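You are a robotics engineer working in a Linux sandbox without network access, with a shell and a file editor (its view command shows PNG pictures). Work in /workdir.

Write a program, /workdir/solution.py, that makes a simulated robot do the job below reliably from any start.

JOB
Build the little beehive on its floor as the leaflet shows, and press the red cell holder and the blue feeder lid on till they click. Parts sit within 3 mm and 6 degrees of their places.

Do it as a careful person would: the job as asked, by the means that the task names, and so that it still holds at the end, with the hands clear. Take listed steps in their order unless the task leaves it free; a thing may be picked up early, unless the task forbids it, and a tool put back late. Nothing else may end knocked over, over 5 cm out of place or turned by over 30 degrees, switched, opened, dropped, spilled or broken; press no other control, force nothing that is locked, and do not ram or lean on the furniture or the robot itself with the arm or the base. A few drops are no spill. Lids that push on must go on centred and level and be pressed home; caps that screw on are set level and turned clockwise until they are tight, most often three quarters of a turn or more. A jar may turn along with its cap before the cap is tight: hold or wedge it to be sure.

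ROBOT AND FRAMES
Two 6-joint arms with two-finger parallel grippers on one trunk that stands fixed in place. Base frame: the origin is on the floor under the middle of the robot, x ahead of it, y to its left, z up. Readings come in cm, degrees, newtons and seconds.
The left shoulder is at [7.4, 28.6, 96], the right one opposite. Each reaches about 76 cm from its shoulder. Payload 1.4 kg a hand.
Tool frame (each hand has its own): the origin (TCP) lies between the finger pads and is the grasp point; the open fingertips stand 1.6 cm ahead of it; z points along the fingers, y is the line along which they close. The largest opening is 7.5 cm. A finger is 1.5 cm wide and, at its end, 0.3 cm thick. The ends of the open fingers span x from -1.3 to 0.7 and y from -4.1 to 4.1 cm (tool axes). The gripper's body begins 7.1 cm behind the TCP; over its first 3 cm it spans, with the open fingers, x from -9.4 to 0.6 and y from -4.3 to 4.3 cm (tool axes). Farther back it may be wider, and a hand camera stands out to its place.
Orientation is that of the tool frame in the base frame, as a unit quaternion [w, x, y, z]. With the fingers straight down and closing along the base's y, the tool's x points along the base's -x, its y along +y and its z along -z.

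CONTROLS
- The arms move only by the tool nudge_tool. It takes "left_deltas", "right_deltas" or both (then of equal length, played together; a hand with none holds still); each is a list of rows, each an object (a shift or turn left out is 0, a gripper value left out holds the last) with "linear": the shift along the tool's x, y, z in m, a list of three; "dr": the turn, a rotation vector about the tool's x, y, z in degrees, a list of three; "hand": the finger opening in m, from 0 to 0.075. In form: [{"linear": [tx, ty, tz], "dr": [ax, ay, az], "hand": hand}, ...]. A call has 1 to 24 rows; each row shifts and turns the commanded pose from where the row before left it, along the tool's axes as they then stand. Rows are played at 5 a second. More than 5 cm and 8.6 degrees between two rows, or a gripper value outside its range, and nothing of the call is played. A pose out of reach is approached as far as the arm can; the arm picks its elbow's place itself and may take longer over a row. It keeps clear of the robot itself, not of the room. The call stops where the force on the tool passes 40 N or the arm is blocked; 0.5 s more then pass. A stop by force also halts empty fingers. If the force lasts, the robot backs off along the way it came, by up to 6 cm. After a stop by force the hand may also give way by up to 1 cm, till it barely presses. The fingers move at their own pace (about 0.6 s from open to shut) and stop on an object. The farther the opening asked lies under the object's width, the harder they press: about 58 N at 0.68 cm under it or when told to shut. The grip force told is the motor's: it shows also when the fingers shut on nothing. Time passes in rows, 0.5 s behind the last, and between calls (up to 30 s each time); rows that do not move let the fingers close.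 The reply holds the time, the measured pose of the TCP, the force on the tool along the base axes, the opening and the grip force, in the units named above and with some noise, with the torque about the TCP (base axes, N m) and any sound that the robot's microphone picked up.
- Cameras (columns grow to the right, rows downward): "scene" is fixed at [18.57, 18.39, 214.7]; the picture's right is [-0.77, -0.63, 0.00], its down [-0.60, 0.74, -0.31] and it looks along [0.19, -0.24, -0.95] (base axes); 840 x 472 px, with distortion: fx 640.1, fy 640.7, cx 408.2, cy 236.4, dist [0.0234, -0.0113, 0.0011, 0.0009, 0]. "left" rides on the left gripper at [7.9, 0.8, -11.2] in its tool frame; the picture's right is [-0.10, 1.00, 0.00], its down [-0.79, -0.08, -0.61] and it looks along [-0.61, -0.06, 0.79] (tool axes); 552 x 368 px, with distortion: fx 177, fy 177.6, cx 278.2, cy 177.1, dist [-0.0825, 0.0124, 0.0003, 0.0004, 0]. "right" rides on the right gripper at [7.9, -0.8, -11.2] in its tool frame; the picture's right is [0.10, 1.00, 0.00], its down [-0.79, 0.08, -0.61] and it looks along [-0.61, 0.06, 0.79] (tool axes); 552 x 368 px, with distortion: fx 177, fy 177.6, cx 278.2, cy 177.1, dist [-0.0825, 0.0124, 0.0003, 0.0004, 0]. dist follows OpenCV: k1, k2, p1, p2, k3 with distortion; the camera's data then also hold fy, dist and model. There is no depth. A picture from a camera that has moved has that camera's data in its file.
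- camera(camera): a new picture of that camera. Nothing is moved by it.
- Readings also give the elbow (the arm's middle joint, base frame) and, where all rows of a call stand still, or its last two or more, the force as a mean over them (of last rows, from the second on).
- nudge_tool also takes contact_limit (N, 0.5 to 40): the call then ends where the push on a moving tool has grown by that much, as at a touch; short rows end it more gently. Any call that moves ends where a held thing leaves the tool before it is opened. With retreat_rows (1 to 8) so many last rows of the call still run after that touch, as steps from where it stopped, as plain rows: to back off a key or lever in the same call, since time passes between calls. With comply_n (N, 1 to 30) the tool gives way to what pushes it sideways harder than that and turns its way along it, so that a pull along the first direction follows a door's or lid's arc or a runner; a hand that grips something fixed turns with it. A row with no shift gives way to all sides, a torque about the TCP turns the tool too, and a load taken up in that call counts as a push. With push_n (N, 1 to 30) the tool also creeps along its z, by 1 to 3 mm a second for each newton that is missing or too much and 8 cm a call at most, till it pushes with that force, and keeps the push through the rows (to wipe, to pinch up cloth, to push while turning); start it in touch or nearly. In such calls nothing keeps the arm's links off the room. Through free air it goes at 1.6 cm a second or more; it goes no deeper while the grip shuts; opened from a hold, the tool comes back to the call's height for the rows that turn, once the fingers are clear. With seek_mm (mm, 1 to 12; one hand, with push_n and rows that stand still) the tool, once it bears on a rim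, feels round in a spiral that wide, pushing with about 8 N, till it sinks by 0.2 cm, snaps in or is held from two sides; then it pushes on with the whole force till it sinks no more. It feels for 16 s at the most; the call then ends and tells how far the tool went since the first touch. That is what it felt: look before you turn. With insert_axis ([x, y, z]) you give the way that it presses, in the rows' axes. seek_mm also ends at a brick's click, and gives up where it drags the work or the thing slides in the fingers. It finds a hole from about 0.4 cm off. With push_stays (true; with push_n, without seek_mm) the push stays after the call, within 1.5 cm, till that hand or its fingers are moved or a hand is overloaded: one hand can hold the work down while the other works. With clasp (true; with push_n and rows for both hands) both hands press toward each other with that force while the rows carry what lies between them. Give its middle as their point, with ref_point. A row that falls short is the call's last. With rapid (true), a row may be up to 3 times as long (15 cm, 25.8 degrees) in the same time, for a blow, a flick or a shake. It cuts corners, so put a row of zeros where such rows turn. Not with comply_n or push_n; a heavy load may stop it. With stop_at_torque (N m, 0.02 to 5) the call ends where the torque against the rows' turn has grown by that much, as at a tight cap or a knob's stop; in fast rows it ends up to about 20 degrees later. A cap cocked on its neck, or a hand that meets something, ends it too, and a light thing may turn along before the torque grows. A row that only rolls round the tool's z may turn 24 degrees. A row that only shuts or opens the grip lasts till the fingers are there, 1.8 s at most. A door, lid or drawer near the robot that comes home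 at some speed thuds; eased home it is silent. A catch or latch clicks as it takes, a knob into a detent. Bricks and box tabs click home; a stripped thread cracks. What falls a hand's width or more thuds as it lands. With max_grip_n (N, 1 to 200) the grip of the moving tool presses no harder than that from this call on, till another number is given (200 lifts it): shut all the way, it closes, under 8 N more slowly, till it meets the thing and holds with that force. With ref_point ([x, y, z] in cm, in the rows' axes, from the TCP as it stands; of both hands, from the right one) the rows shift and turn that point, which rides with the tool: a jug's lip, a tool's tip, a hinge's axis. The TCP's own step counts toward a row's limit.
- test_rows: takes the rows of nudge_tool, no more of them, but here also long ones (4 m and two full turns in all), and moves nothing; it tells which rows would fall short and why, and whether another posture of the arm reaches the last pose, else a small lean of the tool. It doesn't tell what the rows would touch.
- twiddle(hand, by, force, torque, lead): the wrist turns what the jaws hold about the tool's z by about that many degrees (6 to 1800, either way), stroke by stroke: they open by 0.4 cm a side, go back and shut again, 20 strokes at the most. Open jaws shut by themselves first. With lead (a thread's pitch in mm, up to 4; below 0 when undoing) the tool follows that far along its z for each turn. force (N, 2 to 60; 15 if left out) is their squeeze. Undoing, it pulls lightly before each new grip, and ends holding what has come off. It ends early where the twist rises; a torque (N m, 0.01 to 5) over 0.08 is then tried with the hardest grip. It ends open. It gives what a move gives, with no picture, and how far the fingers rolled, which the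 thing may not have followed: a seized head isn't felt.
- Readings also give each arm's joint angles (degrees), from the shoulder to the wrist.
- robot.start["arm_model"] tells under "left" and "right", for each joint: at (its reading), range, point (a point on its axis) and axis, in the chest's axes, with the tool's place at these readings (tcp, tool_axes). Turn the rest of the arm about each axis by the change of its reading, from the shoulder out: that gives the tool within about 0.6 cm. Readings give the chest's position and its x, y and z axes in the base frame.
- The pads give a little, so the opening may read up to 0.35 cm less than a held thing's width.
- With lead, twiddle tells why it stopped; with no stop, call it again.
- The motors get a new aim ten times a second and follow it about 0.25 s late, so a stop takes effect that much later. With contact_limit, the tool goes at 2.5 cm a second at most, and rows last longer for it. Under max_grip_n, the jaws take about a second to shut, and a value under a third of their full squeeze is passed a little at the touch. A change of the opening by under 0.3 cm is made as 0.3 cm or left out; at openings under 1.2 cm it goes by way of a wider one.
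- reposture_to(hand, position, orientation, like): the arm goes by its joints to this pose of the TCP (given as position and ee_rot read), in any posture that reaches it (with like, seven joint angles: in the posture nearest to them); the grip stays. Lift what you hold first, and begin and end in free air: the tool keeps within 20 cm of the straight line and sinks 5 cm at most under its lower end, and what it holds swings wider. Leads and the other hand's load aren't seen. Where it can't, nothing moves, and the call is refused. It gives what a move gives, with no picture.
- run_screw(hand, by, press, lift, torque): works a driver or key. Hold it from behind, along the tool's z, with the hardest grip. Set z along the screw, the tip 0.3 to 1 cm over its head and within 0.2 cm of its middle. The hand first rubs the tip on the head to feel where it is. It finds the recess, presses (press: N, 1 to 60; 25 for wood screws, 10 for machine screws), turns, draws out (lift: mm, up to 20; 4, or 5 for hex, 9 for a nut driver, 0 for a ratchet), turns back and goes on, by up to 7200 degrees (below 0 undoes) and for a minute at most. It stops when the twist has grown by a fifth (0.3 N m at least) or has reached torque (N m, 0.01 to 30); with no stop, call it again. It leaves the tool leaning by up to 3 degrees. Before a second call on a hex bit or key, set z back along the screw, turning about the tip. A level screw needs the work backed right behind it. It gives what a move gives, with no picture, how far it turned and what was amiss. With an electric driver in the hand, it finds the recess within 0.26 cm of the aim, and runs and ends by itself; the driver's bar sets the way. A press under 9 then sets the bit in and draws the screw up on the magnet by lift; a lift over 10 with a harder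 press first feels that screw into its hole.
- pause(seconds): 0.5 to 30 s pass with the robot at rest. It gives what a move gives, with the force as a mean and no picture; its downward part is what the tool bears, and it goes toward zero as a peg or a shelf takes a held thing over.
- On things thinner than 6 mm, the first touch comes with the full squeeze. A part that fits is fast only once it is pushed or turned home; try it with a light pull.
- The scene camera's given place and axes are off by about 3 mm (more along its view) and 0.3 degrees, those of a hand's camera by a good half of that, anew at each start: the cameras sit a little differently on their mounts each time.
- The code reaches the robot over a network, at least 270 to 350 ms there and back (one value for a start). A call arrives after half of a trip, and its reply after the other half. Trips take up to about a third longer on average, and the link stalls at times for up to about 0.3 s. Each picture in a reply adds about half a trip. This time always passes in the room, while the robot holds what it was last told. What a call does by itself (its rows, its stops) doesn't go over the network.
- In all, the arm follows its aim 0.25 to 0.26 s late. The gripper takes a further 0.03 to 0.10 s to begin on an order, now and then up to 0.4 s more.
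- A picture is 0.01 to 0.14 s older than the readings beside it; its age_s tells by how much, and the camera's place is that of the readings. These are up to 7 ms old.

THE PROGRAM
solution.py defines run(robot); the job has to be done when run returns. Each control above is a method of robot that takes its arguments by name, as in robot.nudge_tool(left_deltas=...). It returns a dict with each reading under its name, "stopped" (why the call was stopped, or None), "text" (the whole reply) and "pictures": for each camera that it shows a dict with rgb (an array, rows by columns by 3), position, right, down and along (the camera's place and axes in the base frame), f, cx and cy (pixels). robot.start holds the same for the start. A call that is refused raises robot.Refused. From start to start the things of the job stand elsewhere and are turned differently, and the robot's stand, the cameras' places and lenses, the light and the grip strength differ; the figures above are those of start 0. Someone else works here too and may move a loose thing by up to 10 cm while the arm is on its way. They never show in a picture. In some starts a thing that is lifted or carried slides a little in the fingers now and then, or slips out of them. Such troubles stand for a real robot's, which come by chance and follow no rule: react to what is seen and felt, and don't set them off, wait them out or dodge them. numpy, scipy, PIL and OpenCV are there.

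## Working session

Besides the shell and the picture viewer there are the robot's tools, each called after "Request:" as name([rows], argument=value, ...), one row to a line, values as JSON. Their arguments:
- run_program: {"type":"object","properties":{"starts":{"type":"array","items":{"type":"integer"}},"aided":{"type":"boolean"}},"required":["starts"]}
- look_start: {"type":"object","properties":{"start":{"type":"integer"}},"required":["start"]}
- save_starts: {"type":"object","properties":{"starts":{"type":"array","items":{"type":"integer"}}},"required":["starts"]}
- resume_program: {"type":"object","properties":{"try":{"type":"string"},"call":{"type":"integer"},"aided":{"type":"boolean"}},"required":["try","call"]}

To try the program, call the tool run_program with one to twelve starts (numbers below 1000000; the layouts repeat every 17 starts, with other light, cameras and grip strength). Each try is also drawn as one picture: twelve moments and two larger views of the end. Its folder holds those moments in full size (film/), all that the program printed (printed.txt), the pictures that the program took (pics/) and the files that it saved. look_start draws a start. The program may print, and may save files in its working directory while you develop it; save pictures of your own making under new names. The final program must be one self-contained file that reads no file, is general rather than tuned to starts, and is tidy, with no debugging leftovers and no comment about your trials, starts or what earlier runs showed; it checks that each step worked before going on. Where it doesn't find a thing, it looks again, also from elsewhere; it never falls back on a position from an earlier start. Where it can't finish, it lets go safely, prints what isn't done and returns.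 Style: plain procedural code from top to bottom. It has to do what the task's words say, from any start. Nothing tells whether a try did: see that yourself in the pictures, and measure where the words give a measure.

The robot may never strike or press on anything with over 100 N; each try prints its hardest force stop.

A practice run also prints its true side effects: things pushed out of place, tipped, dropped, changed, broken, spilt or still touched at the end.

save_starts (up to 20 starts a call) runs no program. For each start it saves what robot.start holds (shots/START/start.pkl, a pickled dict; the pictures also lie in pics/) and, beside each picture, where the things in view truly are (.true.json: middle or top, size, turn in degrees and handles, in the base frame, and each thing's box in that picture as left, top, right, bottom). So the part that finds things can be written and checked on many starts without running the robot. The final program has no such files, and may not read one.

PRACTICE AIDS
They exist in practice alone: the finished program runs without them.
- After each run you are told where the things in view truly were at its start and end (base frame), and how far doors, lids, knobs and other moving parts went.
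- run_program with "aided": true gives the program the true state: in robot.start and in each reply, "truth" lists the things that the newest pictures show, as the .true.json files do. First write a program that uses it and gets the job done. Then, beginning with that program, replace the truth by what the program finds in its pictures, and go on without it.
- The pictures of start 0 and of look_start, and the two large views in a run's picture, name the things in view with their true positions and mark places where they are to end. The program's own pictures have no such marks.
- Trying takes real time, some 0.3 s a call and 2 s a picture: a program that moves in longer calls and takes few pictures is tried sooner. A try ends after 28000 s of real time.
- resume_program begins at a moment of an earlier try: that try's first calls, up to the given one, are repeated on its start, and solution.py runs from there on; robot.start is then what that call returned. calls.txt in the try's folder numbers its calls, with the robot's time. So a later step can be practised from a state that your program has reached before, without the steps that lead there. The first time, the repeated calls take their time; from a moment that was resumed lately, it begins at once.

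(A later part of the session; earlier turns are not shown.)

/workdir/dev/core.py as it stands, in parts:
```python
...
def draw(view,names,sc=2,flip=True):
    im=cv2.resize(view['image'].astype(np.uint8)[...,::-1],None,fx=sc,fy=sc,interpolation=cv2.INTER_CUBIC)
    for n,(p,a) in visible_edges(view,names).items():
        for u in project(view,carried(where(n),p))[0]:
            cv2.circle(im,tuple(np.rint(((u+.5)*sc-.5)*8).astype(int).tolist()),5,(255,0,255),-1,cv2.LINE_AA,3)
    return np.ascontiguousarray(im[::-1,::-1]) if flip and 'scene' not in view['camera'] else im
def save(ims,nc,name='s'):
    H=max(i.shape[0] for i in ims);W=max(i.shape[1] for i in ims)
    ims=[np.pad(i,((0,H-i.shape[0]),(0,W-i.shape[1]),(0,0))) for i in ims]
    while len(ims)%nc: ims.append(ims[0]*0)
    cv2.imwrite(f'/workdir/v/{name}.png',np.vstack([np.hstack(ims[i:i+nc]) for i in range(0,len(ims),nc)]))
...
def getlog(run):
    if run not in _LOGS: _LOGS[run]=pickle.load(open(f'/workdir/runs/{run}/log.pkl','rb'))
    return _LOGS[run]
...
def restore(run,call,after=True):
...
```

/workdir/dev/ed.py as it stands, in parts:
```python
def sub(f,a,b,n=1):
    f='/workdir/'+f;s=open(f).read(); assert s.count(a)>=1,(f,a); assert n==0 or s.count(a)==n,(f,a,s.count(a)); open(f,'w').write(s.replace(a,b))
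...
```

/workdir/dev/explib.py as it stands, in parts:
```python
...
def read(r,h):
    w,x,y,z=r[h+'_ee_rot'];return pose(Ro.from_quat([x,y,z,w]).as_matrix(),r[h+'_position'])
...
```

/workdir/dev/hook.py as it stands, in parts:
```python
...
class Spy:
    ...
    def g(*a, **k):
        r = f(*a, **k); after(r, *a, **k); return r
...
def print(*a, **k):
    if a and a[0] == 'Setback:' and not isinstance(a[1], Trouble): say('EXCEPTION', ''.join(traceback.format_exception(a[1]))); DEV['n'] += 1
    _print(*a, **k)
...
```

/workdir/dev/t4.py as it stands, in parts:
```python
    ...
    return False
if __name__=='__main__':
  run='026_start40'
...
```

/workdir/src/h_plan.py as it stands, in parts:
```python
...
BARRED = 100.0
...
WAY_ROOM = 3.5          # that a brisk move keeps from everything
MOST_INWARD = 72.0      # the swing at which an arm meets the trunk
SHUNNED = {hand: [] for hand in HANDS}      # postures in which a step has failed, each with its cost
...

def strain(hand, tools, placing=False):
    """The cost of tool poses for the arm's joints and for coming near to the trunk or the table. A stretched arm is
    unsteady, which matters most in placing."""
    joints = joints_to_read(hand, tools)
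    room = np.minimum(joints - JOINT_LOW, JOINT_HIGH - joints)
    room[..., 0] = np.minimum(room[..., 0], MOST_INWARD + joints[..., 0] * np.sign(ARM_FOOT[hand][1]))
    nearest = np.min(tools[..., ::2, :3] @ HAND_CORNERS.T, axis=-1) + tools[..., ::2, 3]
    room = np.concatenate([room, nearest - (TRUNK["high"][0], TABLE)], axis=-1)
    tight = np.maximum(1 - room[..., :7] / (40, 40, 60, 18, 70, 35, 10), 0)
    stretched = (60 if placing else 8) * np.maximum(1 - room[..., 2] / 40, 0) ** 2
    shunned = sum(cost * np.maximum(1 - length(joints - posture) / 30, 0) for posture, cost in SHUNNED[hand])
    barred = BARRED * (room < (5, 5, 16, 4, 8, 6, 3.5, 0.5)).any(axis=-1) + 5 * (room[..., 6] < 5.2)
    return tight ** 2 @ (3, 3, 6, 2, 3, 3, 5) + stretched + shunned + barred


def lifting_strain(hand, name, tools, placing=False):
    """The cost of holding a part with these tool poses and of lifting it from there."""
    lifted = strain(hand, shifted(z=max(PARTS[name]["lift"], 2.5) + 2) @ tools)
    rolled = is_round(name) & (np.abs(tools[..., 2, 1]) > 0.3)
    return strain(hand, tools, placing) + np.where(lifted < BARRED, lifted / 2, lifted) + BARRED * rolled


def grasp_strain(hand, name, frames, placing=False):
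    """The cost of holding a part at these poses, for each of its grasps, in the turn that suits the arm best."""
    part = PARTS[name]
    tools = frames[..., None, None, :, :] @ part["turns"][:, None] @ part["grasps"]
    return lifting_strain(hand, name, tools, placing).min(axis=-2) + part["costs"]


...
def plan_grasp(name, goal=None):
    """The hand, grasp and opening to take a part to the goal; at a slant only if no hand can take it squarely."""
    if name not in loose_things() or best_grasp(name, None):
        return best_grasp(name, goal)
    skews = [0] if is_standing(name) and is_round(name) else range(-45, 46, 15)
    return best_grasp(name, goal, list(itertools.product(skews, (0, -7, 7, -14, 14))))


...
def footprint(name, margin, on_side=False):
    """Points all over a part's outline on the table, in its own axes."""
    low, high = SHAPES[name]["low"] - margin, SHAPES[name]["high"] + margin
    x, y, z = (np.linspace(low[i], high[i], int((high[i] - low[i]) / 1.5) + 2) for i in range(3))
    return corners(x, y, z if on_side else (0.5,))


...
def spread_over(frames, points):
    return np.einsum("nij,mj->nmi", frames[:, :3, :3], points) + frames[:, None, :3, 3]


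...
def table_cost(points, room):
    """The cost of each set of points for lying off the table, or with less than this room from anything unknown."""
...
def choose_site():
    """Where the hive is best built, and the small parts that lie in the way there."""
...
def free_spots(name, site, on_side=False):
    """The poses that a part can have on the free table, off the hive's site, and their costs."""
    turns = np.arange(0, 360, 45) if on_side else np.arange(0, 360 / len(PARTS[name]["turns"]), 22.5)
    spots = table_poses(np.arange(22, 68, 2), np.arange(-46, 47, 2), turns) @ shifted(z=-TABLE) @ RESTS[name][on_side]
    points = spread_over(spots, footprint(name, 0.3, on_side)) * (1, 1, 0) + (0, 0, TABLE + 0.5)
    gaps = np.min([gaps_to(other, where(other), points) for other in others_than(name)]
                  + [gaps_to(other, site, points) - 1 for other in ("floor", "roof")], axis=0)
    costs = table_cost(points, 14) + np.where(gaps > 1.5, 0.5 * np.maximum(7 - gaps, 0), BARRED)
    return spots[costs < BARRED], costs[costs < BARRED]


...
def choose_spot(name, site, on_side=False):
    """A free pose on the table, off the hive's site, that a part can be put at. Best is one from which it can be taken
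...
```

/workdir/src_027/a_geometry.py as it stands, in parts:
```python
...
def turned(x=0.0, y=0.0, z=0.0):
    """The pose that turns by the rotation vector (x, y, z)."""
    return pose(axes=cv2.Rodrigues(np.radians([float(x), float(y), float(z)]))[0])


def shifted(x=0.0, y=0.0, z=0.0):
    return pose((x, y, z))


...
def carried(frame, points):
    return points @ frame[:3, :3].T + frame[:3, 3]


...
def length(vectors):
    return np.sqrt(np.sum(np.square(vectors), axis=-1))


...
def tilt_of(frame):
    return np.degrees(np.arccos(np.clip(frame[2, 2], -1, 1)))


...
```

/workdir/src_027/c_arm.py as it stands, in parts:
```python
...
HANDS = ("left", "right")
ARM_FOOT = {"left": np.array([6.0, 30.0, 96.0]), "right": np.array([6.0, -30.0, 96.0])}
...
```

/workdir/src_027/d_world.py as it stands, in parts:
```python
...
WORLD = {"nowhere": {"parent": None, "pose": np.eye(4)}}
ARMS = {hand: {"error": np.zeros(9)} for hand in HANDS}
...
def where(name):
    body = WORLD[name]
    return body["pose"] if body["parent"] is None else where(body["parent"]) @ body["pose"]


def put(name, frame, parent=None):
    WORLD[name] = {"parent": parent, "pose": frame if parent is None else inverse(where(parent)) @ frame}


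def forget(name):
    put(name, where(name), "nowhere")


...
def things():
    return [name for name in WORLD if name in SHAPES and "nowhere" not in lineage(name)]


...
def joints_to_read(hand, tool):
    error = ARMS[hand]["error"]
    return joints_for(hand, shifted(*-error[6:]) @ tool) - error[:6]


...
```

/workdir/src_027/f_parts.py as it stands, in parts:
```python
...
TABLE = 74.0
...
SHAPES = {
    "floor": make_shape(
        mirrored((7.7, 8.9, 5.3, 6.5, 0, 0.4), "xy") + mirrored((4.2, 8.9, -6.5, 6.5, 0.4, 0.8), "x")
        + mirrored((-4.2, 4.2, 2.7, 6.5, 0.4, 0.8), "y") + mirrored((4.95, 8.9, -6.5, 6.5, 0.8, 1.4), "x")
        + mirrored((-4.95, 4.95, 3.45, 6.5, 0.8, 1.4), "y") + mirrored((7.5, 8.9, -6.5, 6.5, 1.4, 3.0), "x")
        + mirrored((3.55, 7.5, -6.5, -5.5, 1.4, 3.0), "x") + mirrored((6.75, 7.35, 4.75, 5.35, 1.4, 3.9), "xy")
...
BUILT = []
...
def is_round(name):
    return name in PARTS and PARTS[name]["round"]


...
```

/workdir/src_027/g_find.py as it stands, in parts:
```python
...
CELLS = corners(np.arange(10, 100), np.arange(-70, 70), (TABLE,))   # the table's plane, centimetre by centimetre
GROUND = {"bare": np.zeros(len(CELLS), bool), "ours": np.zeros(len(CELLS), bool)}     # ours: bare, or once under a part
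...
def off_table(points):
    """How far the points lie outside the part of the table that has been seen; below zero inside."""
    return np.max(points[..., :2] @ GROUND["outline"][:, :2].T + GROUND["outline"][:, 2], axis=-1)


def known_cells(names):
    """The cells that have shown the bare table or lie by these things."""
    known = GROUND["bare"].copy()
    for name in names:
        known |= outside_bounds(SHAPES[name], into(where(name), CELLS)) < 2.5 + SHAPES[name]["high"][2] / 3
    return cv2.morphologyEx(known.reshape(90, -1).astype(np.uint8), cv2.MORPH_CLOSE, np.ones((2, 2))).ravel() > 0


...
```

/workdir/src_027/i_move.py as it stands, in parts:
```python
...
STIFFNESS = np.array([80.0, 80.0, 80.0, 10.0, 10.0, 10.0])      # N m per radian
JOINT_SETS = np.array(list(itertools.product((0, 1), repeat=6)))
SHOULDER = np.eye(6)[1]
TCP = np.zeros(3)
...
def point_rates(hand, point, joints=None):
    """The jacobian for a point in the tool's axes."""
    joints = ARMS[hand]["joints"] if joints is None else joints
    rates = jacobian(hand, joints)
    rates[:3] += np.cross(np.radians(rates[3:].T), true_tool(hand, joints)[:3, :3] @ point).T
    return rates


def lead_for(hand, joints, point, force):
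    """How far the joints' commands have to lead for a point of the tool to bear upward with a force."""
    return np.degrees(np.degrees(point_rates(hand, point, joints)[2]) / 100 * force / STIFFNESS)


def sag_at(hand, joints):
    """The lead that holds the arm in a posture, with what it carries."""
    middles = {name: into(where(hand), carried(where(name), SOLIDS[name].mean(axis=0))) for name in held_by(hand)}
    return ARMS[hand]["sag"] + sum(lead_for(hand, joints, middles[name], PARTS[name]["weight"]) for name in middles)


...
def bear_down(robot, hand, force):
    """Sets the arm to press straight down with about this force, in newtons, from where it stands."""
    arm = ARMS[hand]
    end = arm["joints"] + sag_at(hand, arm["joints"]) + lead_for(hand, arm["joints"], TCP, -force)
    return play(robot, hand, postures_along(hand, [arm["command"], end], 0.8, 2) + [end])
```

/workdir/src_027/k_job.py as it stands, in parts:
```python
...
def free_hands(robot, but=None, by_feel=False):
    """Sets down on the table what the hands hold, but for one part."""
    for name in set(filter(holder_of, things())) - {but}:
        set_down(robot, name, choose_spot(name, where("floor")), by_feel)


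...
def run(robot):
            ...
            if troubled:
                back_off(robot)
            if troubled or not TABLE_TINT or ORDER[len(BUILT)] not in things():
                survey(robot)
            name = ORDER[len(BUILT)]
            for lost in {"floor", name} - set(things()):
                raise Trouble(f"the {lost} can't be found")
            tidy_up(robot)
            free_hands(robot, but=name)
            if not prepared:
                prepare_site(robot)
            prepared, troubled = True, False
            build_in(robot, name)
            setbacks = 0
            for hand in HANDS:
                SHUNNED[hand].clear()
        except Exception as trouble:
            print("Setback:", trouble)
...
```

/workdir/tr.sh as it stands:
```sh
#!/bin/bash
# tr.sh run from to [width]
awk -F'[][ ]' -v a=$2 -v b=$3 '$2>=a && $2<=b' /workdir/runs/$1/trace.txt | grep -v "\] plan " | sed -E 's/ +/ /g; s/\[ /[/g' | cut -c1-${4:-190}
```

```bash
cd /workdir; ./tr.sh 027_start54 15 232 150 | sed -E 's/ dq .*//' | grep -v "creep\|bear 0\|aim \|swing .* 0$\|travel .*15. -32. 110" | cut -c1-140 | head -120
```

```text
[15 28s] find roof 1 0.37 nowhere [0. 0. 0.] 0 tilt 0
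[15 28s] find roof 1 0.31 nowhere [0. 0. 0.] 0 tilt 0
[17 34s] travel left [10. 10. 70. 82. 0. 0.] err [-0.19 0.04 -0.07 0.11 -0.4 0. ]
[19 38s] travel right [-10. 10. 70. 82. 0. 0.] err [0.09 0.38 -0.14 0.1 0.31 0.6 ]
[20 38s] find roof 1 0.12 nowhere [0. 0. 0.] 0 tilt 0
[20 38s] find roof 1 0.10 nowhere [0. 0. 0.] 0 tilt 0
[29 47s] look 1.2s all 0.85 l:0.37,0.2 r:0.15,0.2
[29 47s] find roof 3 0.50 None [50.37 25.05 74. ] -1 tilt 0
[29 47s] find grille 3 0.56 None [27. 2.04 74. ] 169 tilt 0
[29 47s] find dish 3 0.66 None [24.44 -9.18 74. ] -8 tilt 0
[29 47s] find lid 3 0.81 None [32.49 35.04 74. ] 11 tilt 0
[29 47s] find block 3 0.59 None [36.97 1.8 74. ] 87 tilt 0
[29 47s] find holder 3 0.86 None [32.16 -9.85 74. ] -12 tilt 0
[29 47s] find cup 3 0.83 None [51.64 10.18 74. ] 18 tilt 0
[31 65s] travel left [-22. -10. 92. 80. 0. 0.] err [0.47 0. 0.39 -0.81 0.12 -0.11]
[33 68s] travel right [22. -10. 92. 80. 0. 0.] err [-0.48 -0.02 0.53 -0.55 -0.31 -0.6 ]
[36 68s] look 2.3s all 0.87 l:0.10,0.0 r:0.07,0.1
[36 68s] site [34. -4. 74.] -90.00000000000001 ['grille', 'dish', 'block', 'holder']
[38 94s] travel left [-42. 62. 64. 80. 14. -26.] err [0.05 -0.75 0.07 0.35 -0.6 0.32]
[39 94s] look 0.5s all 0.88 l:0.84,0.1 | grille n122 s0.86 c0.93 e0.85 d0.05,0.5
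[41 98s] look 0.3s all 0.85 l:0.04,0.2 | grille n119 s0.89 c0.92 e0.87 d0.03,0.0
[44 105s] grip left 0 1.1 56.2
[46 108s] look 0.3s all 0.89 l:0.04,0.2 | grille n104 s0.92 c0.93 e0.90 d0.30,0.7
[46 108s] === pick grille None
[50 124s] travel left [26. 57. 68. 43. 29. -111.] err [-0.42 -0.88 0.58 0.82 -0.65 0.03]
[51 124s] look 0.3s all 0.81 l:0.71,0.9 | grille n103 s0.94 c0.93 e0.91 d0.07,0.1
[60 147s] TROUBLE the grille won't come down to the table
[72 169s] look 1.7s all 0.88 l:0.13,0.1 r:0.04,0.0 | grille n97 s0.90 c0.85 e0.87 d0.43,1.2
[72 169s] site [34. -6. 74.] -90.00000000000001 ['dish', 'block', 'holder']
[74 195s] TEXT heard: thud
[74 195s] TROUBLE something has fallen
[82 205s] look 1.1s all 0.86 l:0.02,0.0 r:0.01,0.0 | grille n155 s0.37 c0.13 e0.40 d1.96,7.4
[82 205s] site [34. -6. 74.] -90.00000000000001 ['dish', 'block', 'holder']
[85 234s] travel left [-49. 56. 72. 62. 27. -68.] err [0.22 -0.09 -0.44 1.34 -0.41 0.13]
[86 234s] look 0.5s all 0.82 l:1.03,1.3 | dish n0 s0.00 c0.00 e0.71 d0.00,0.0
[88 237s] look 0.3s all 0.81 l:0.13,0.2 | dish n0 s0.00 c0.00 e0.71 d0.00,0.0
[90 242s] grip left 0 5.84 56.3
[92 245s] look 0.3s all 0.86 l:0.06,0.2 | dish n188 s1.00 c0.92 e0.98 d0.13,1.3
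[92 245s] === pick dish None
[96 261s] travel left [-44. 48. 86. 52. -28. 76.] err [0.35 -0.73 -0.01 0.61 0.47 -0.03]
[97 261s] look 0.3s all 0.83 l:0.32,0.5 | dish n170 s0.99 c0.92 e0.97 d0.05,1.0
[103 275s] grip left 8.04 7.5 0.0
[106 280s] look 0.2s all 0.81 l:0.18,0.2 | dish n0 s0.00 c0.00 e0.71 d0.00,0.0
[106 280s] === set_down dish None
[109 292s] travel left [-37. 30. 108. 23. 24. 54.] err [-0.57 -0.12 -0.63 0.21 -0.82 -0.11]
[110 292s] look 0.3s all 0.78 l:0.33,0.5 | block n36 s1.00 c0.88 e0.92 d0.07,1.1
[112 295s] look 0.2s all 0.76 l:0.07,0.2 | block n32 s0.97 c0.84 e0.89 d0.03,0.1
[114 301s] TROUBLE the grille slipped out of the fingers
[124 317s] look 1.2s all 0.85 l:0.07,0.1 r:0.06,0.1
[124 317s] find grille 3 1.03 None [35.88 28.78 74. ] 2 tilt 0
[124 317s] find block 3 1.12 None [36.63 2.31 74.6 ] -112 tilt 90
[126 338s] travel left [-35. 23. 106. 37. 31. 68.] err [0.2 0.03 0.15 0.27 -0.52 -0.36]
[128 343s] travel right [17. 11. 122. 22. -31. 43.] err [-0.18 -0.46 -0.06 0.17 0.41 -0.3 ]
[130 343s] look 0.9s all 0.83 l:0.57,0.9 r:0.48,0.8
[130 343s] find block 2 1.36 None [36.67 2.26 74.6 ] -112 tilt 90
[134 361s] travel right [62. 43. 94. 36. 49. 81.] err [-0.04 -0.86 0.44 -0.37 -0.9 -0.66]
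[135 361s] look 0.4s all 0.73 r:0.55,0.2 | block n82 s0.99 c0.52 e0.95 d0.06,0.4
[138 367s] look 0.2s all 0.76 r:0.12,0.3 | block n81 s0.93 c0.38 e0.81 d0.02,0.1
[140 372s] grip right 0 6.72 55.3
[142 375s] look 0.3s all 0.74 r:0.06,0.2 | block n67 s0.90 c0.54 e0.86 d0.27,2.0
[142 375s] === pick block None
[146 390s] travel right [58. 39. 118. 36. 40. -72.] err [0.15 -0.01 -0.05 -0.41 0.65 0.24]
[147 390s] look 0.5s all 0.87 r:0.17,0.7 | block n68 s0.90 c0.83 e0.87 d0.23,2.3
[153 406s] grip right 8.92 7.48 0.1
[156 411s] look 0.3s all 0.85 r:0.13,0.4 | block n75 s0.79 c0.82 e0.78 d0.15,0.5
[156 411s] === set_down block None
[158 418s] travel left [-26. 63. 48. 63. 54. 2.] err [0.26 -0.14 -0.47 0.82 -0.69 -0.24]
[161 426s] travel right [18. 8. 125. 37. -33. -67.] err [0.46 0.06 -0.58 -0.06 0.82 -0.48]
[163 426s] look 1.0s all 0.82 l:0.02,0.5 r:0.25,0.6
[163 426s] find block 2 1.26 None [33.88 -14.29 74. ] 45 tilt 0
[165 436s] travel left [-4. 4. 123. 36. 12. 41.] err [-0.18 0.18 -0. 0.36 0.09 -0.36]
[167 442s] travel right [36. 58. 60. 29. -46. 39.] err [-0.2 -1.06 1.07 -0.13 0.7 -0.61]
[169 442s] look 0.9s all 0.84 l:0.25,1.2 r:0.59,0.7
[169 442s] find grille 2 0.66 None [35.54 28.6 74.51] 1 tilt 8
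[171 452s] travel left [2. 19. 122. 31. 6. 1.] err [-0.39 -0.47 0.89 0.34 0.27 0.19]
[172 452s] look 0.4s all 0.83 l:0.27,0.4 | grille n175 s0.85 c0.85 e0.84 d0.17,1.5
[176 460s] look 0.2s all 0.81 l:0.03,0.1 | grille n167 s0.78 c0.78 e0.78 d0.04,0.1
[178 465s] grip left 0 1.08 56.5
[180 468s] look 0.3s all 0.81 l:0.07,0.1 | grille n133 s0.86 c0.74 e0.85 d0.09,0.3
[180 468s] === pick grille None
[185 486s] travel left [-49. 40. 89. 46. 4. 41.] err [0.57 0.21 -0.27 0.14 0.54 -0.14]
[186 486s] look 0.4s all 0.81 l:0.61,0.7 | grille n133 s0.83 c0.85 e0.82 d0.08,1.4
[191 498s] grip left 3.2800000000000002 3.28 0.0
[194 504s] look 0.3s all 0.82 l:0.10,0.3 | grille n171 s0.88 c0.95 e0.87 d0.11,0.0
[194 504s] === set_down grille None
[196 509s] travel left [-37. 27. 96. 51. 33. 83.] err [-0.37 0.41 -0.02 -0.51 -0.44 -0.43]
[198 514s] travel right [10. 6. 124. 28. -48. -16.] err [-0.35 -0.04 -0.36 0.55 0.65 -0.11]
[200 514s] look 1.0s all 0.82 l:0.17,0.4 r:0.42,0.6
[200 514s] find grille 2 0.77 None [34.09 -0.08 74. ] 89 tilt 0
[200 514s] site [34. -6. 74.] -90.00000000000001 ['grille', 'block', 'holder']
[202 533s] travel left [-39. 25. 119. 9. 28. 46.] err [0.14 -0.4 -0.72 0.4 0.57 0.38]
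[203 533s] look 0.4s all 0.79 l:0.32,0.3 | grille n179 s0.78 c0.92 e0.77 d0.03,0.1
[205 537s] look 0.3s all 0.78 l:0.14,0.1 | grille n165 s0.76 c0.69 e0.75 d0.01,0.0
[207 542s] grip left 0 1.06 55.5
[209 545s] look 0.2s all 0.79 l:0.08,0.0 | grille n129 s0.94 c0.64 e0.92 d0.12,1.0
[209 545s] === pick grille None
[212 557s] travel left [11. 62. 53. 32. 18. 29.] err [-0.14 -1.34 0.49 0.47 0.21 0.19]
[213 557s] look 0.3s all 0.80 l:0.85,0.6 | grille n127 s0.93 c0.70 e0.91 d0.22,0.6
[220 574s] grip left 3.2600000000000002 3.28 0.0
[223 580s] look 0.2s all 0.77 l:0.15,0.1 | grille n178 s0.82 c0.82 e0.81 d0.03,0.3
[223 580s] === set_down grille None
[228 596s] travel left [-55. 65. 44. 66. 21. 81.] err [0.22 -0.13 -1.3 0.64 -0.16 -0.37]
[229 596s] look 0.4s all 0.88 l:0.68,1.2 | block n83 s1.00 c0.90 e0.96 d0.13,0.2
```

```bash
cd /workdir; ./tr.sh 027_start54 50 85 170 | sed -E 's/ dq .*//' | grep -v "aim " ; cd dev; cat > t8.py <<'E'
from core import *
run='027_start54'
for e in getlog(run):
    if e[0]=='call' and 58<=e[1]<=85:
        r=e[3];print(e[1],r['t'],r['left_position'],r['left_opening'],r['left_grasp_force'],r['left_contact_force'])
ims=[]
for c in (51,72,82):
    V,e=restore(run,c);print(c,[(t['centre'],t.get('tilt'),t['yaw']) for t in e[7] if 'grille' in t['name']],where('grille')[:3,3])
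    ims.append(draw([v for v in V if 'left' in v['camera']][0],['grille'],1))
save(ims,2)
E
python t8.py
```

```text
[50 124s] travel left [26. 57. 68. 43. 29. -111.] err [-0.42 -0.88 0.58 0.82 -0.65 0.03]
[51 124s] look 0.3s all 0.81 l:0.71,0.9 | grille n103 s0.94 c0.93 e0.91 d0.07,0.1
[52 128s] creep l ask [0.34 0.96 -2.7 ] got [0.18 0.69 -2.64]
[53 131s] creep l ask [0.24 0.29 -2.78] got [0.47 0.35 -2.3 ]
[54 133s] creep l ask [-0.26 -0.1 -0.48] got [0.18 0.11 -0.07]
[55 135s] creep l ask [-0.44 -0.21 -0.44] got [-0.03 -0.03 0.07]
[56 137s] creep l ask [-0.42 -0.19 -0.46] got [0.04 0.01 0.02]
[57 140s] creep l ask [-0.43 -0.21 -0.74] got [0.02 -0.14 0.02]
[58 142s] creep l ask [-0.41 -0.03 -1.28] got [0.03 0.07 -0.06]
[59 144s] creep l ask [-0.54 -0.09 -1.67] got [0.03 -0.1 -0.03]
[60 147s] creep l ask [-0.5 0.04 -2.23] got [0.34 0.2 0.01]
[60 147s] TROUBLE the grille won't come down to the table
[61 149s] bear 0 [0.6, 0.5, 0.0] [60. 43.09 77.58]
[62 151s] creep l ask [0.01 0. 1. ] got [-0.15 -0.12 0.59]
[63 154s] creep l ask [0.25 0.12 2.9 ] got [0.29 0.11 3.04]
[64 155s] bear 0 [0.6, 0.3, 1.0] [28.58 -21.22 107.57]
[67 165s] travel left [15. -32. 110. 78. 0. 0.] err [-0.59 -0.34 -0.42 0.1 -0.11 -1. ]
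[69 169s] travel right [-15. -32. 110. 78. 0. 0.] err [0.41 -0.67 -0.29 0.37 0.59 0.8 ]
[72 169s] swing grille 0
[72 169s] look 1.7s all 0.88 l:0.13,0.1 r:0.04,0.0 | grille n97 s0.90 c0.85 e0.87 d0.43,1.2
[72 169s] site [34. -6. 74.] -90.00000000000001 ['dish', 'block', 'holder']
[74 195s] TEXT heard: thud
[74 195s] TROUBLE something has fallen
[75 196s] bear 0 [-1.5, 0.8, -1.5] [27.77 -1.84 93.12]
[76 197s] bear 0 [0.8, 0.2, -0.1] [21.56 -34.74 106.26]
[79 205s] travel left [15. -32. 110. 78. 0. 0.] err [-1.04 -0.25 -0.39 -0.35 -0.26 -0.91]
[79 205s] travel right [-15. -32. 110. 78. 0. 0.] err [0.52 -0.7 -0.11 0.29 0.68 0.8 ]
[82 205s] swing grille 0
[82 205s] look 1.1s all 0.86 l:0.02,0.0 r:0.01,0.0 | grille n155 s0.37 c0.13 e0.40 d1.96,7.4
[82 205s] site [34. -6. 74.] -90.00000000000001 ['dish', 'block', 'holder']
[85 234s] travel left [-49. 56. 72. 62. 27. -68.] err [0.22 -0.09 -0.44 1.34 -0.41 0.13]
58 141.8 [59.34, 43.22, 77.21] 1.1 56.2 [-0.1, -0.4, 1.0]
59 144.2 [59.37, 43.12, 77.19] 1.1 55.8 [0.9, 0.2, 3.8]
60 146.7 [59.7, 43.31, 77.2] 1.1 56.3 [-0.2, 0.1, 4.9]
61 148.7 [59.77, 43.3, 77.36] 1.1 55.9 [0.6, 0.5, 0.0]
62 150.9 [59.62, 43.18, 77.95] 1.1 56.6 [-0.3, 0.4, -0.7]
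63 153.6 [59.82, 43.25, 80.99] 1.1 55.4 [2.5, 0.8, -0.5]
64 154.9 [59.81, 43.24, 80.98] 1.1 56.4 [0.8, 1.8, -1.2]
66 161.2 [37.22, 34.49, 104.69] 1.1 56.2 [1.6, 1.1, 2.1]
67 164.9 [21.97, 34.07, 105.9] 1.1 56.0 [-0.2, 0.8, 0.0]
69 168.7 [21.97, 34.06, 105.89] 1.1 55.8 [-1.1, 0.9, 0.7]
74 194.8 [27.57, -2.08, 92.34] 7.46 0.1 [-2.5, 2.6, -0.1]
75 196.1 [27.71, -1.98, 92.39] 7.46 0.1 [-1.5, 0.8, -1.5]
76 197.4 [27.71, -1.98, 92.39] 7.46 0.1 [-1.7, 0.9, -1.7]
78 203.5 [22.67, 33.91, 106.04] 7.46 0.0 [1.2, -0.3, 2.4]
79 205.2 [22.18, 34.03, 105.91] 7.46 0.1 [0.8, -0.6, 0.1]
84 230.1 [28.4, -1.04, 94.58] 7.46 0.0 [-2.1, 0.9, 0.1]
85 233.6 [25.09, -8.55, 80.73] 7.46 0.1 [-2.6, 2.2, 0.2]
51 [([59.5, 41.3, 80.6], 1, -46.0)] [59.7  41.04 79.93]
72 [([22.3, 33.9, 103.9], 54, -162.0)] [ 23.01  33.88 103.84]
82 [([35.5, 29.0, 75.3], 8, 1.0)] [ 22.05  33.45 105.39]
```

View /workdir/v/s.png

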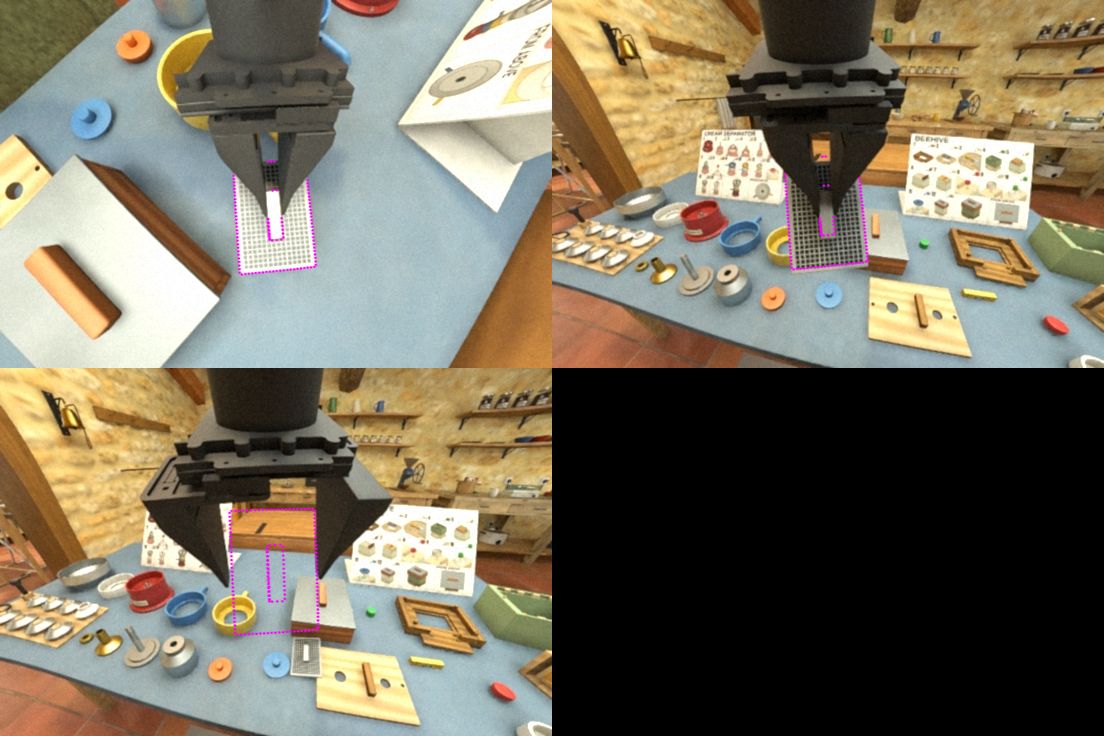

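```bash
cd /workdir/dev; cat > t9.py <<'E'
import core
from core import *
def state(run):
    L=getlog(run);g=next(g for g in L if g[0]=='ground');W,A=copy.deepcopy(g[3])[:2]
    WORLD.clear();WORLD.update(W);GROUND.update(copy.deepcopy(g[2]));BUILT[:]=[]
    for h in HANDS: ARMS[h].clear();ARMS[h].update(A[h]);SHUNNED[h].clear()
def topmap(site,marks=(),sc=4):
    known=known_cells(things())|GROUND['ours']
    im=np.where(known.reshape(90,-1,1),(220,200,180),np.where((off_table(CELLS)>-1.5).reshape(90,-1,1),(255,255,255),(60,60,60))).astype(np.uint8)
    im=cv2.resize(im,None,fx=sc,fy=sc,interpolation=cv2.INTER_NEAREST)
    def poly(n,F,c):
        P=carried(F,SHAPES[n]['points'])[:,:2];P=P[ConvexHull(P).vertices];cv2.polylines(im,[((P-CELLS[0,:2]+.5)[:,::-1]*sc).astype(np.int32)],True,c,1)
    for n in things(): poly(n,where(n),(0,0,0))
    poly('roof',site,(0,0,255))
    for n,F in marks: poly(n,F,(255,0,255))
    return np.ascontiguousarray(im[::-1,::-1][40:,30:-30])
if __name__=='__main__':
  ims=[]
  for run in sys.argv[1:]:
    state(run);site,way=choose_site();marks=[];out=[]
    for n in way:
        sp=choose_spot(n,site);marks.append((n,sp));out.append(f"{n}({sp[0,3]:.0f},{sp[1,3]:.0f}) r{min(length((sp[:3,3]-ARM_FOOT[h])[:2]) for h in HANDS):.0f} t{table_cost(spread_over(sp[None],footprint(n,.3)),14)[0]:.1f}")
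        put(n,sp)
    print(run,site[:2,3],*out);ims.append(topmap(site,marks))
  save(ims,3)
E
export OMP_NUM_THREADS=1 OPENBLAS_NUM_THREADS=1; time python t9.py 027_start{40,54,46,48,22,52}
```

```text
027_start40 [38. -2.] grille(66,40) r61 t12.2 dish(50,-26) r44 t0.0 block(46,14) r43 t0.0
027_start54 [34. -4.] grille(60,42) r55 t14.5 dish(44,12) r42 t0.0 block(60,12) r57 t0.0 holder(42,-20) r37 t0.0
027_start46 [42. -6.] grille(62,28) r56 t0.2 dish(44,30) r38 t0.2 block(52,28) r46 t0.0 holder(34,-38) r29 t0.0 cup(34,32) r28 t0.5
027_start48 [32. -4.] grille(66,36) r60 t0.1 dish(48,4) r49 t0.0 block(42,-20) r37 t0.0 holder(40,10) r39 t0.0
027_start22 [38. -6.] grille(66,38) r61 t0.7 dish(28,34) r22 t6.2 block(60,-40) r55 t0.0 holder(50,-18) r46 t0.0
027_start52 [42. -4.] grille(54,36) r48 t16.0 dish(34,32) r28 t0.8 holder(50,-38) r45 t0.0
real	1m14.977s
user	1m11.019s
sys	0m3.936s
```

View /workdir/v/s.png

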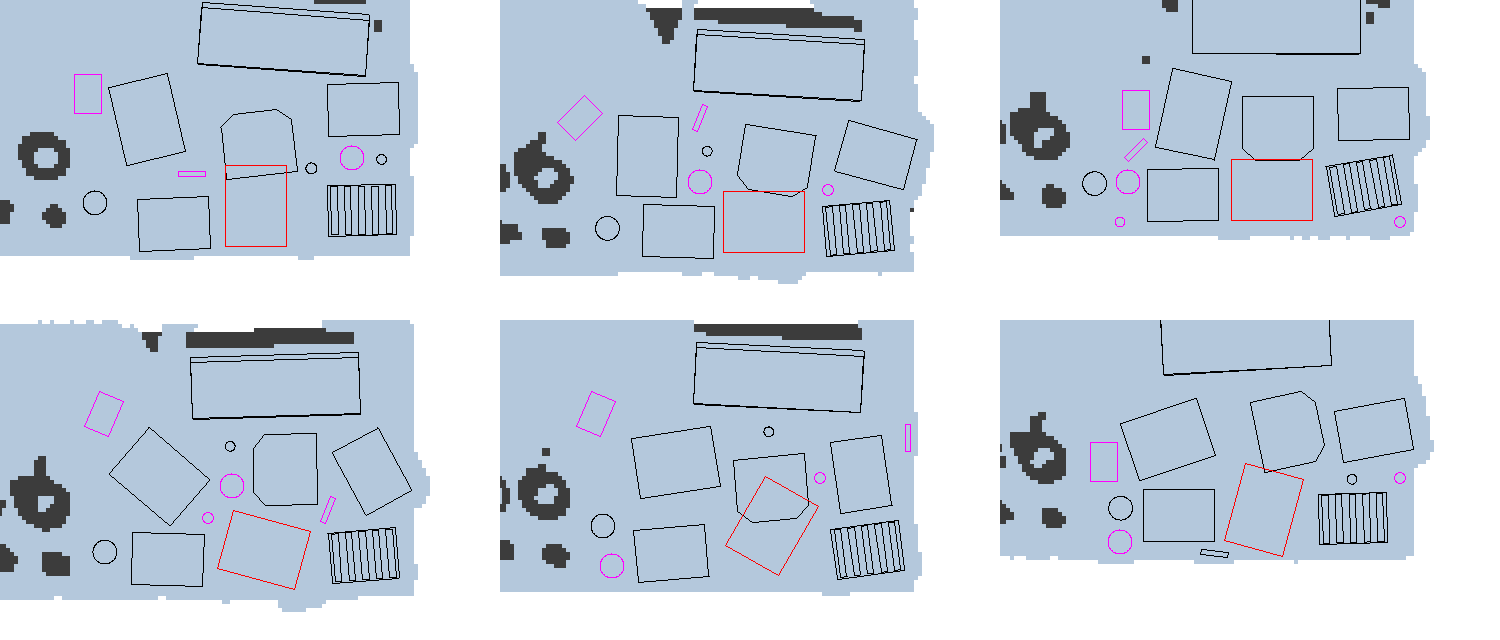

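```bash
cd /workdir/dev; cat > t10.py <<'E'
import core
from core import *
from t9 import state
G=core.__dict__
state('027_start40')
for n in list(things()): forget(n)
for h in HANDS: ARMS[h]['error']=np.zeros(9)
def table():
  for n in ('grille','block','holder','dish','lid','crown','floor','box','roof'):
    out=[]
    for yaw in (0,30,60,90) if not is_round(n) else (0,):
        best=0
        for r in range(56,84,1):
            put(n,shifted(6+r,30,TABLE)@turned(z=yaw));p=plan_grasp(n)
            if not p: break
            best=r;q=p;j=joints_to_read(p['hand'],where(n)@p['grasp'])
        out.append(f"{yaw}:{best}"+(f"(p{180-tilt_of(q['grasp']):.0f} s{q['slant']} e{j[2]:.0f})" if best else ''))
    forget(n);print(n,*out)
table()
if len(sys.argv)>1:
    src=open('/workdir/src/h_plan.py').read()
    a=src.index('def strain');b=src.index('def grasp_strain')
    exec(src[a:b].replace('(5, 5, 16, 4, 8, 6, 3.5, 0.5)','(5, 5, 8, 4, 8, 6, 3.5, 0.5)').replace('np.where(lifted < BARRED, lifted / 2, lifted)','np.minimum(lifted / 2, 5)'),G)
    print('relaxed');table()
E
export OMP_NUM_THREADS=1 OPENBLAS_NUM_THREADS=1; time python t10.py 1
```

```text
grille 0:68(p47 s29 e37) 30:68(p47 s14 e39) 60:68(p47 s44 e39) 90:67(p47 s59 e40)
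block 0:68(p47 s29 e37) 30:69(p50 s52 e42) 60:69(p50 s30 e41) 90:69(p50 s0 e41)
holder 0:70(p52 s0 e38)
dish 0:70(p52 s0 e38)
lid 0:68(p47 s14 e39)
crown 0:64(p45 s52 e37) 30:68(p52 s45 e42) 60:69(p52 s30 e42) 90:70(p52 s0 e38)
floor 0:70(p52 s0 e35) 30:71(p52 s0 e39) 60:72(p52 s0 e37) 90:69(p52 s0 e38)
box 0:72(p60 s0 e39) 30:76(p60 s22 e41) 60:76(p61 s14 e41) 90:72(p60 s0 e35)
roof 0:72(p61 s29 e40) 30:72(p61 s59 e40) 60:72(p61 s44 e39) 90:68(p54 s59 e47)
relaxed
grille 0:68(p45 s0 e30) 30:68(p47 s14 e39) 60:68(p47 s44 e39) 90:67(p47 s59 e40)
block 0:68(p45 s0 e30) 30:69(p50 s52 e42) 60:69(p50 s30 e41) 90:69(p50 s0 e41)
holder 0:70(p52 s0 e38)
dish 0:70(p52 s0 e38)
lid 0:68(p45 s0 e30)
crown 0:64(p45 s52 e37) 30:68(p52 s45 e42) 60:70(p52 s30 e30) 90:70(p52 s0 e38)
floor 0:70(p52 s0 e35) 30:72(p52 s0 e25) 60:72(p52 s0 e37) 90:69(p52 s0 e38)
box 0:73(p45 s52 e37) 30:77(p60 s22 e30) 60:77(p61 s14 e29) 90:72(p60 s0 e35)
roof 0:72(p60 s0 e37) 30:72(p60 s22 e37) 60:72(p61 s44 e39) 90:69(p54 s59 e38)
real	0m5.913s
user	0m5.795s
sys	0m0.116s
```

```bash
cd /workdir; python - <<'E'
import sys; sys.path.insert(0,'dev')
from ed import *
sub('src/i_move.py','''    """Sets the arm to press straight down with about this force, in newtons, from where it stands."""
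    arm = ARMS[hand]
    end = arm["joints"] + sag_at(hand, arm["joints"]) + lead_for(hand, arm["joints"], TCP, -force)
''','''    """Sets the arm to press straight down with about this force, in newtons, or as hard as it can from where it stands."""
    arm = ARMS[hand]
    lead = lead_for(hand, arm["joints"], TCP, -force)
    lead /= max(length(point_rates(hand, TCP)[:3] @ lead) / MOST_LEAD, 1)
    end = arm["joints"] + sag_at(hand, arm["joints"]) + lead
''')
sub('src/i_move.py','''"""Sets the arm to press straight down with about this force, in newtons, or as hard as it can from where it stands."""''','''"""Sets the arm to press straight down, from where it stands, with about this force or as hard as it can."""''')
sub('src/i_move.py','''JOINT_SETS =''','''MOST_LEAD = 11.5                                                # cm; with more, the robot takes the arm to be blocked
JOINT_SETS =''')
sub('src/k_job.py','''            free_hands(robot, but=name)
            if not prepared:''','''            free_hands(robot, but=name if prepared else None)
            if not prepared:''')
sub('src/h_plan.py','''    costs = table_cost(points, 14) + np.where(gaps > 1.5, 0.5 * np.maximum(7 - gaps, 0), BARRED)
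''','''    reach = np.min([length(spots[:, :2, 3] - ARM_FOOT[hand][:2]) for hand in HANDS], axis=0)
    costs = table_cost(points, 14) + np.where(gaps > 1.5, 0.5 * np.maximum(7 - gaps, 0), BARRED)
    costs += np.maximum(reach - EASY_REACH, 0) ** 2 / 3
''')
sub('src/h_plan.py','''MOST_INWARD =''','''EASY_REACH = 54.0       # from a shoulder, across the table
MOST_INWARD =''')
E
n=$(grep -m1 "TROUBLE" runs/027_start44/trace.txt | sed -E 's/\[([0-9]+).*/\1/'); ./tr.sh 027_start44 $((n-14)) $((n+3)) 190; grep "plan" runs/027_start44/trace.txt | awk -F'[][ ]' -v a=$((n-20)) -v b=$n '$2>=a && $2<=b' | tail -n 2; cd dev;  export OMP_NUM_THREADS=1 OPENBLAS_NUM_THREADS=1; python t9.py 027_start{40,54,46,48,22,52}
```

```text
[125 290s] travel left [13. 55. 71. 11. 25. 22.] err [0.17 -1. 0.77 0.59 -0.12 0.46]
[126 290s] look 0.2s all 0.85 l:0.32,1.6 | grille n177 s0.91 c0.81 e0.90 d0.12,0.4
[127 294s] creep l ask [0.47 0.01 -2.85] got [0.55 0.03 -2.47] dq [-0.34 3.61 0. -3.71 -0.74 0.83] err [0.12 -0.34 0.01 -0.07 0.46 0.06]
[128 296s] creep l ask [-0.08 -0.02 -0.4 ] got [0.04 -0.05 -0.02] dq [0. 0.86 -1.3 1.52 0. 0. ] err [-0.05 -0.46 0.26 -0.34 0.01 0. ]
[129 298s] creep l ask [-0.13 -0.01 -0.35] got [-0.29 -0.09 -0.52] dq [0. 0. 0.91 -0.96 0. 0.37] err [-0.03 0.01 0.23 0.09 -0.01 -0.27]
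[130 300s] creep l ask [0.18 0.06 0.11] got [0.23 0.13 0.14] dq [0. 0. 0. -0.5 0. 0.35] err [0.05 0.01 -0.02 -0.12 0.01 0.15]
[131 300s] look 0.2s all 0.85 l:0.11,0.4 | grille n148 s0.89 c0.72 e0.87 d0.02,0.1
[132 303s] creep l ask [-0.06 0.07 -2.14] got [-0.03 0.24 -1.47] dq [0. 2.54 0. -2.01 -0.42 -0.53] err [0.06 -0.82 -0. 0.61 -0.3 0.23]
[133 305s] creep l ask [-0.05 -0.17 -0.67] got [0.01 0.02 -0.01] dq [0. 0.84 0. -0.62 0.55 0. ] err [0.01 -0.82 -0.02 0.6 -0.56 0. ]
[134 307s] creep l ask [-0.06 -0.19 -0.67] got [-0.01 0.04 -0.02] dq [0. 0.83 0. -0.59 0.61 0. ] err [0.09 -0.77 -0.03 0.58 -0.4 -0. ]
[135 309s] creep l ask [-0.05 -0.22 -0.64] got [0.04 -0.05 -0. ] dq [0. 0.82 0. -0.6 0.73 0. ] err [-0.02 -0.72 -0.16 0.64 -0.62 -0.11]
[136 311s] creep l ask [-0.09 -0.17 -0.64] got [0.06 -0.15 0.03] dq [0. 0.77 0. -0.44 0.53 0. ] err [-0.03 -0.65 -0.23 0.51 -0.13 -0.3 ]
[137 313s] creep l ask [-0.19 -0.02 -0.64] got [-0.04 0.05 0. ] dq [0. 0.63 0. 0. 0. 0.38] err [0.04 -0.62 -0.11 0.29 -0.01 -0.27]
[137 313s] TROUBLE the left hand is blocked
[138 315s] bear 0 [-3.5, -1.0, 0.2] [65.36 38.44 77.16]
[139 317s] creep l ask [-0. -0. 1.] got [0.08 -0.04 0.89] dq [0. -1.23 0. 1.12 0. 0. ] err [-0.07 0.22 -0.12 -0.23 -0.08 -0.1 ]
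[140 319s] creep l ask [-0.03 -0.01 2.59] got [0.08 0.01 2.61] dq [0. -3.18 0. 2.83 0. 0. ] err [-0. 0.09 -0.1 -0.23 -0. 0. ]
[122 282s] plan grille ('left', '2.2 pitch 45 open 3.5 0')
027_start40 [38. -2.] grille(62,40) r57 t20.3 dish(50,-26) r44 t0.0 block(46,14) r43 t0.0
027_start54 [34. -4.] grille(60,42) r55 t14.5 dish(44,12) r42 t0.0 block(48,6) r48 t0.0 holder(42,-20) r37 t0.0
027_start46 [42. -6.] grille(60,28) r54 t0.2 dish(44,30) r38 t0.2 block(50,28) r44 t0.1 holder(34,-38) r29 t0.0 cup(34,32) r28 t0.5
027_start48 [32. -4.] grille(62,34) r56 t0.3 dish(48,4) r49 t0.0 block(42,-20) r37 t0.0 holder(40,10) r39 t0.0
027_start22 [38. -6.] grille(60,36) r54 t2.9 dish(28,34) r22 t6.2 block(60,-40) r55 t0.0 holder(50,-18) r46 t0.0
027_start52 [42. -4.] grille(54,36) r48 t16.0 dish(34,32) r28 t0.8 holder(50,-38) r45 t0.0
```

```bash
cd /workdir && cat mk.sh && ./mk.sh final && python dev/lint.py; wc solution.py; ls; ls runs | tail -20
```

```text
#!/bin/bash
cd /workdir; if [ "$1" = final ]; then cat src/*.py > solution.py; else cat src/*.py dev/hook.py $1 > solution.py; fi; python -c "import ast;ast.parse(open('solution.py').read())"; wc -l solution.py
2356 solution.py
unused top []
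long []
  2356  15034 117944 solution.py
bak
bak_014
dev
mk.sh
pics
runs
shots
solution.py
src
src_016
src_017
src_019
src_020
src_021
src_021a
src_024
src_026
src_027
start0
tab.py
tr.sh
v
026_start31
026_start33
026_start36
026_start38
026_start40
026_start42
026_start43
026_start49
027_start22
027_start36
027_start40
027_start44
027_start46
027_start47
027_start48
027_start50
027_start51
027_start52
027_start54
027_start58
```

```bash
cd /workdir && diff -r src_027 src
```

```text
diff -r src_027/h_plan.py src/h_plan.py
9a10
> EASY_REACH = 54.0       # from a shoulder, across the table
304a306
>     reach = np.min([length(spots[:, :2, 3] - ARM_FOOT[hand][:2]) for hand in HANDS], axis=0)
305a308
>     costs += np.maximum(reach - EASY_REACH, 0) ** 2 / 3
diff -r src_027/i_move.py src/i_move.py
13a14
> MOST_LEAD = 11.5                                                # cm; with more, the robot takes the arm to be blocked
244c245
<     """Sets the arm to press straight down with about this force, in newtons, from where it stands."""
---
>     """Sets the arm to press straight down, from where it stands, with about this force or as hard as it can."""
246c247,249
<     end = arm["joints"] + sag_at(hand, arm["joints"]) + lead_for(hand, arm["joints"], TCP, -force)
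---
>     lead = lead_for(hand, arm["joints"], TCP, -force)
>     lead /= max(length(point_rates(hand, TCP)[:3] @ lead) / MOST_LEAD, 1)
>     end = arm["joints"] + sag_at(hand, arm["joints"]) + lead
diff -r src_027/k_job.py src/k_job.py
348c348
<             free_hands(robot, but=name)
---
>             free_hands(robot, but=name if prepared else None)
```

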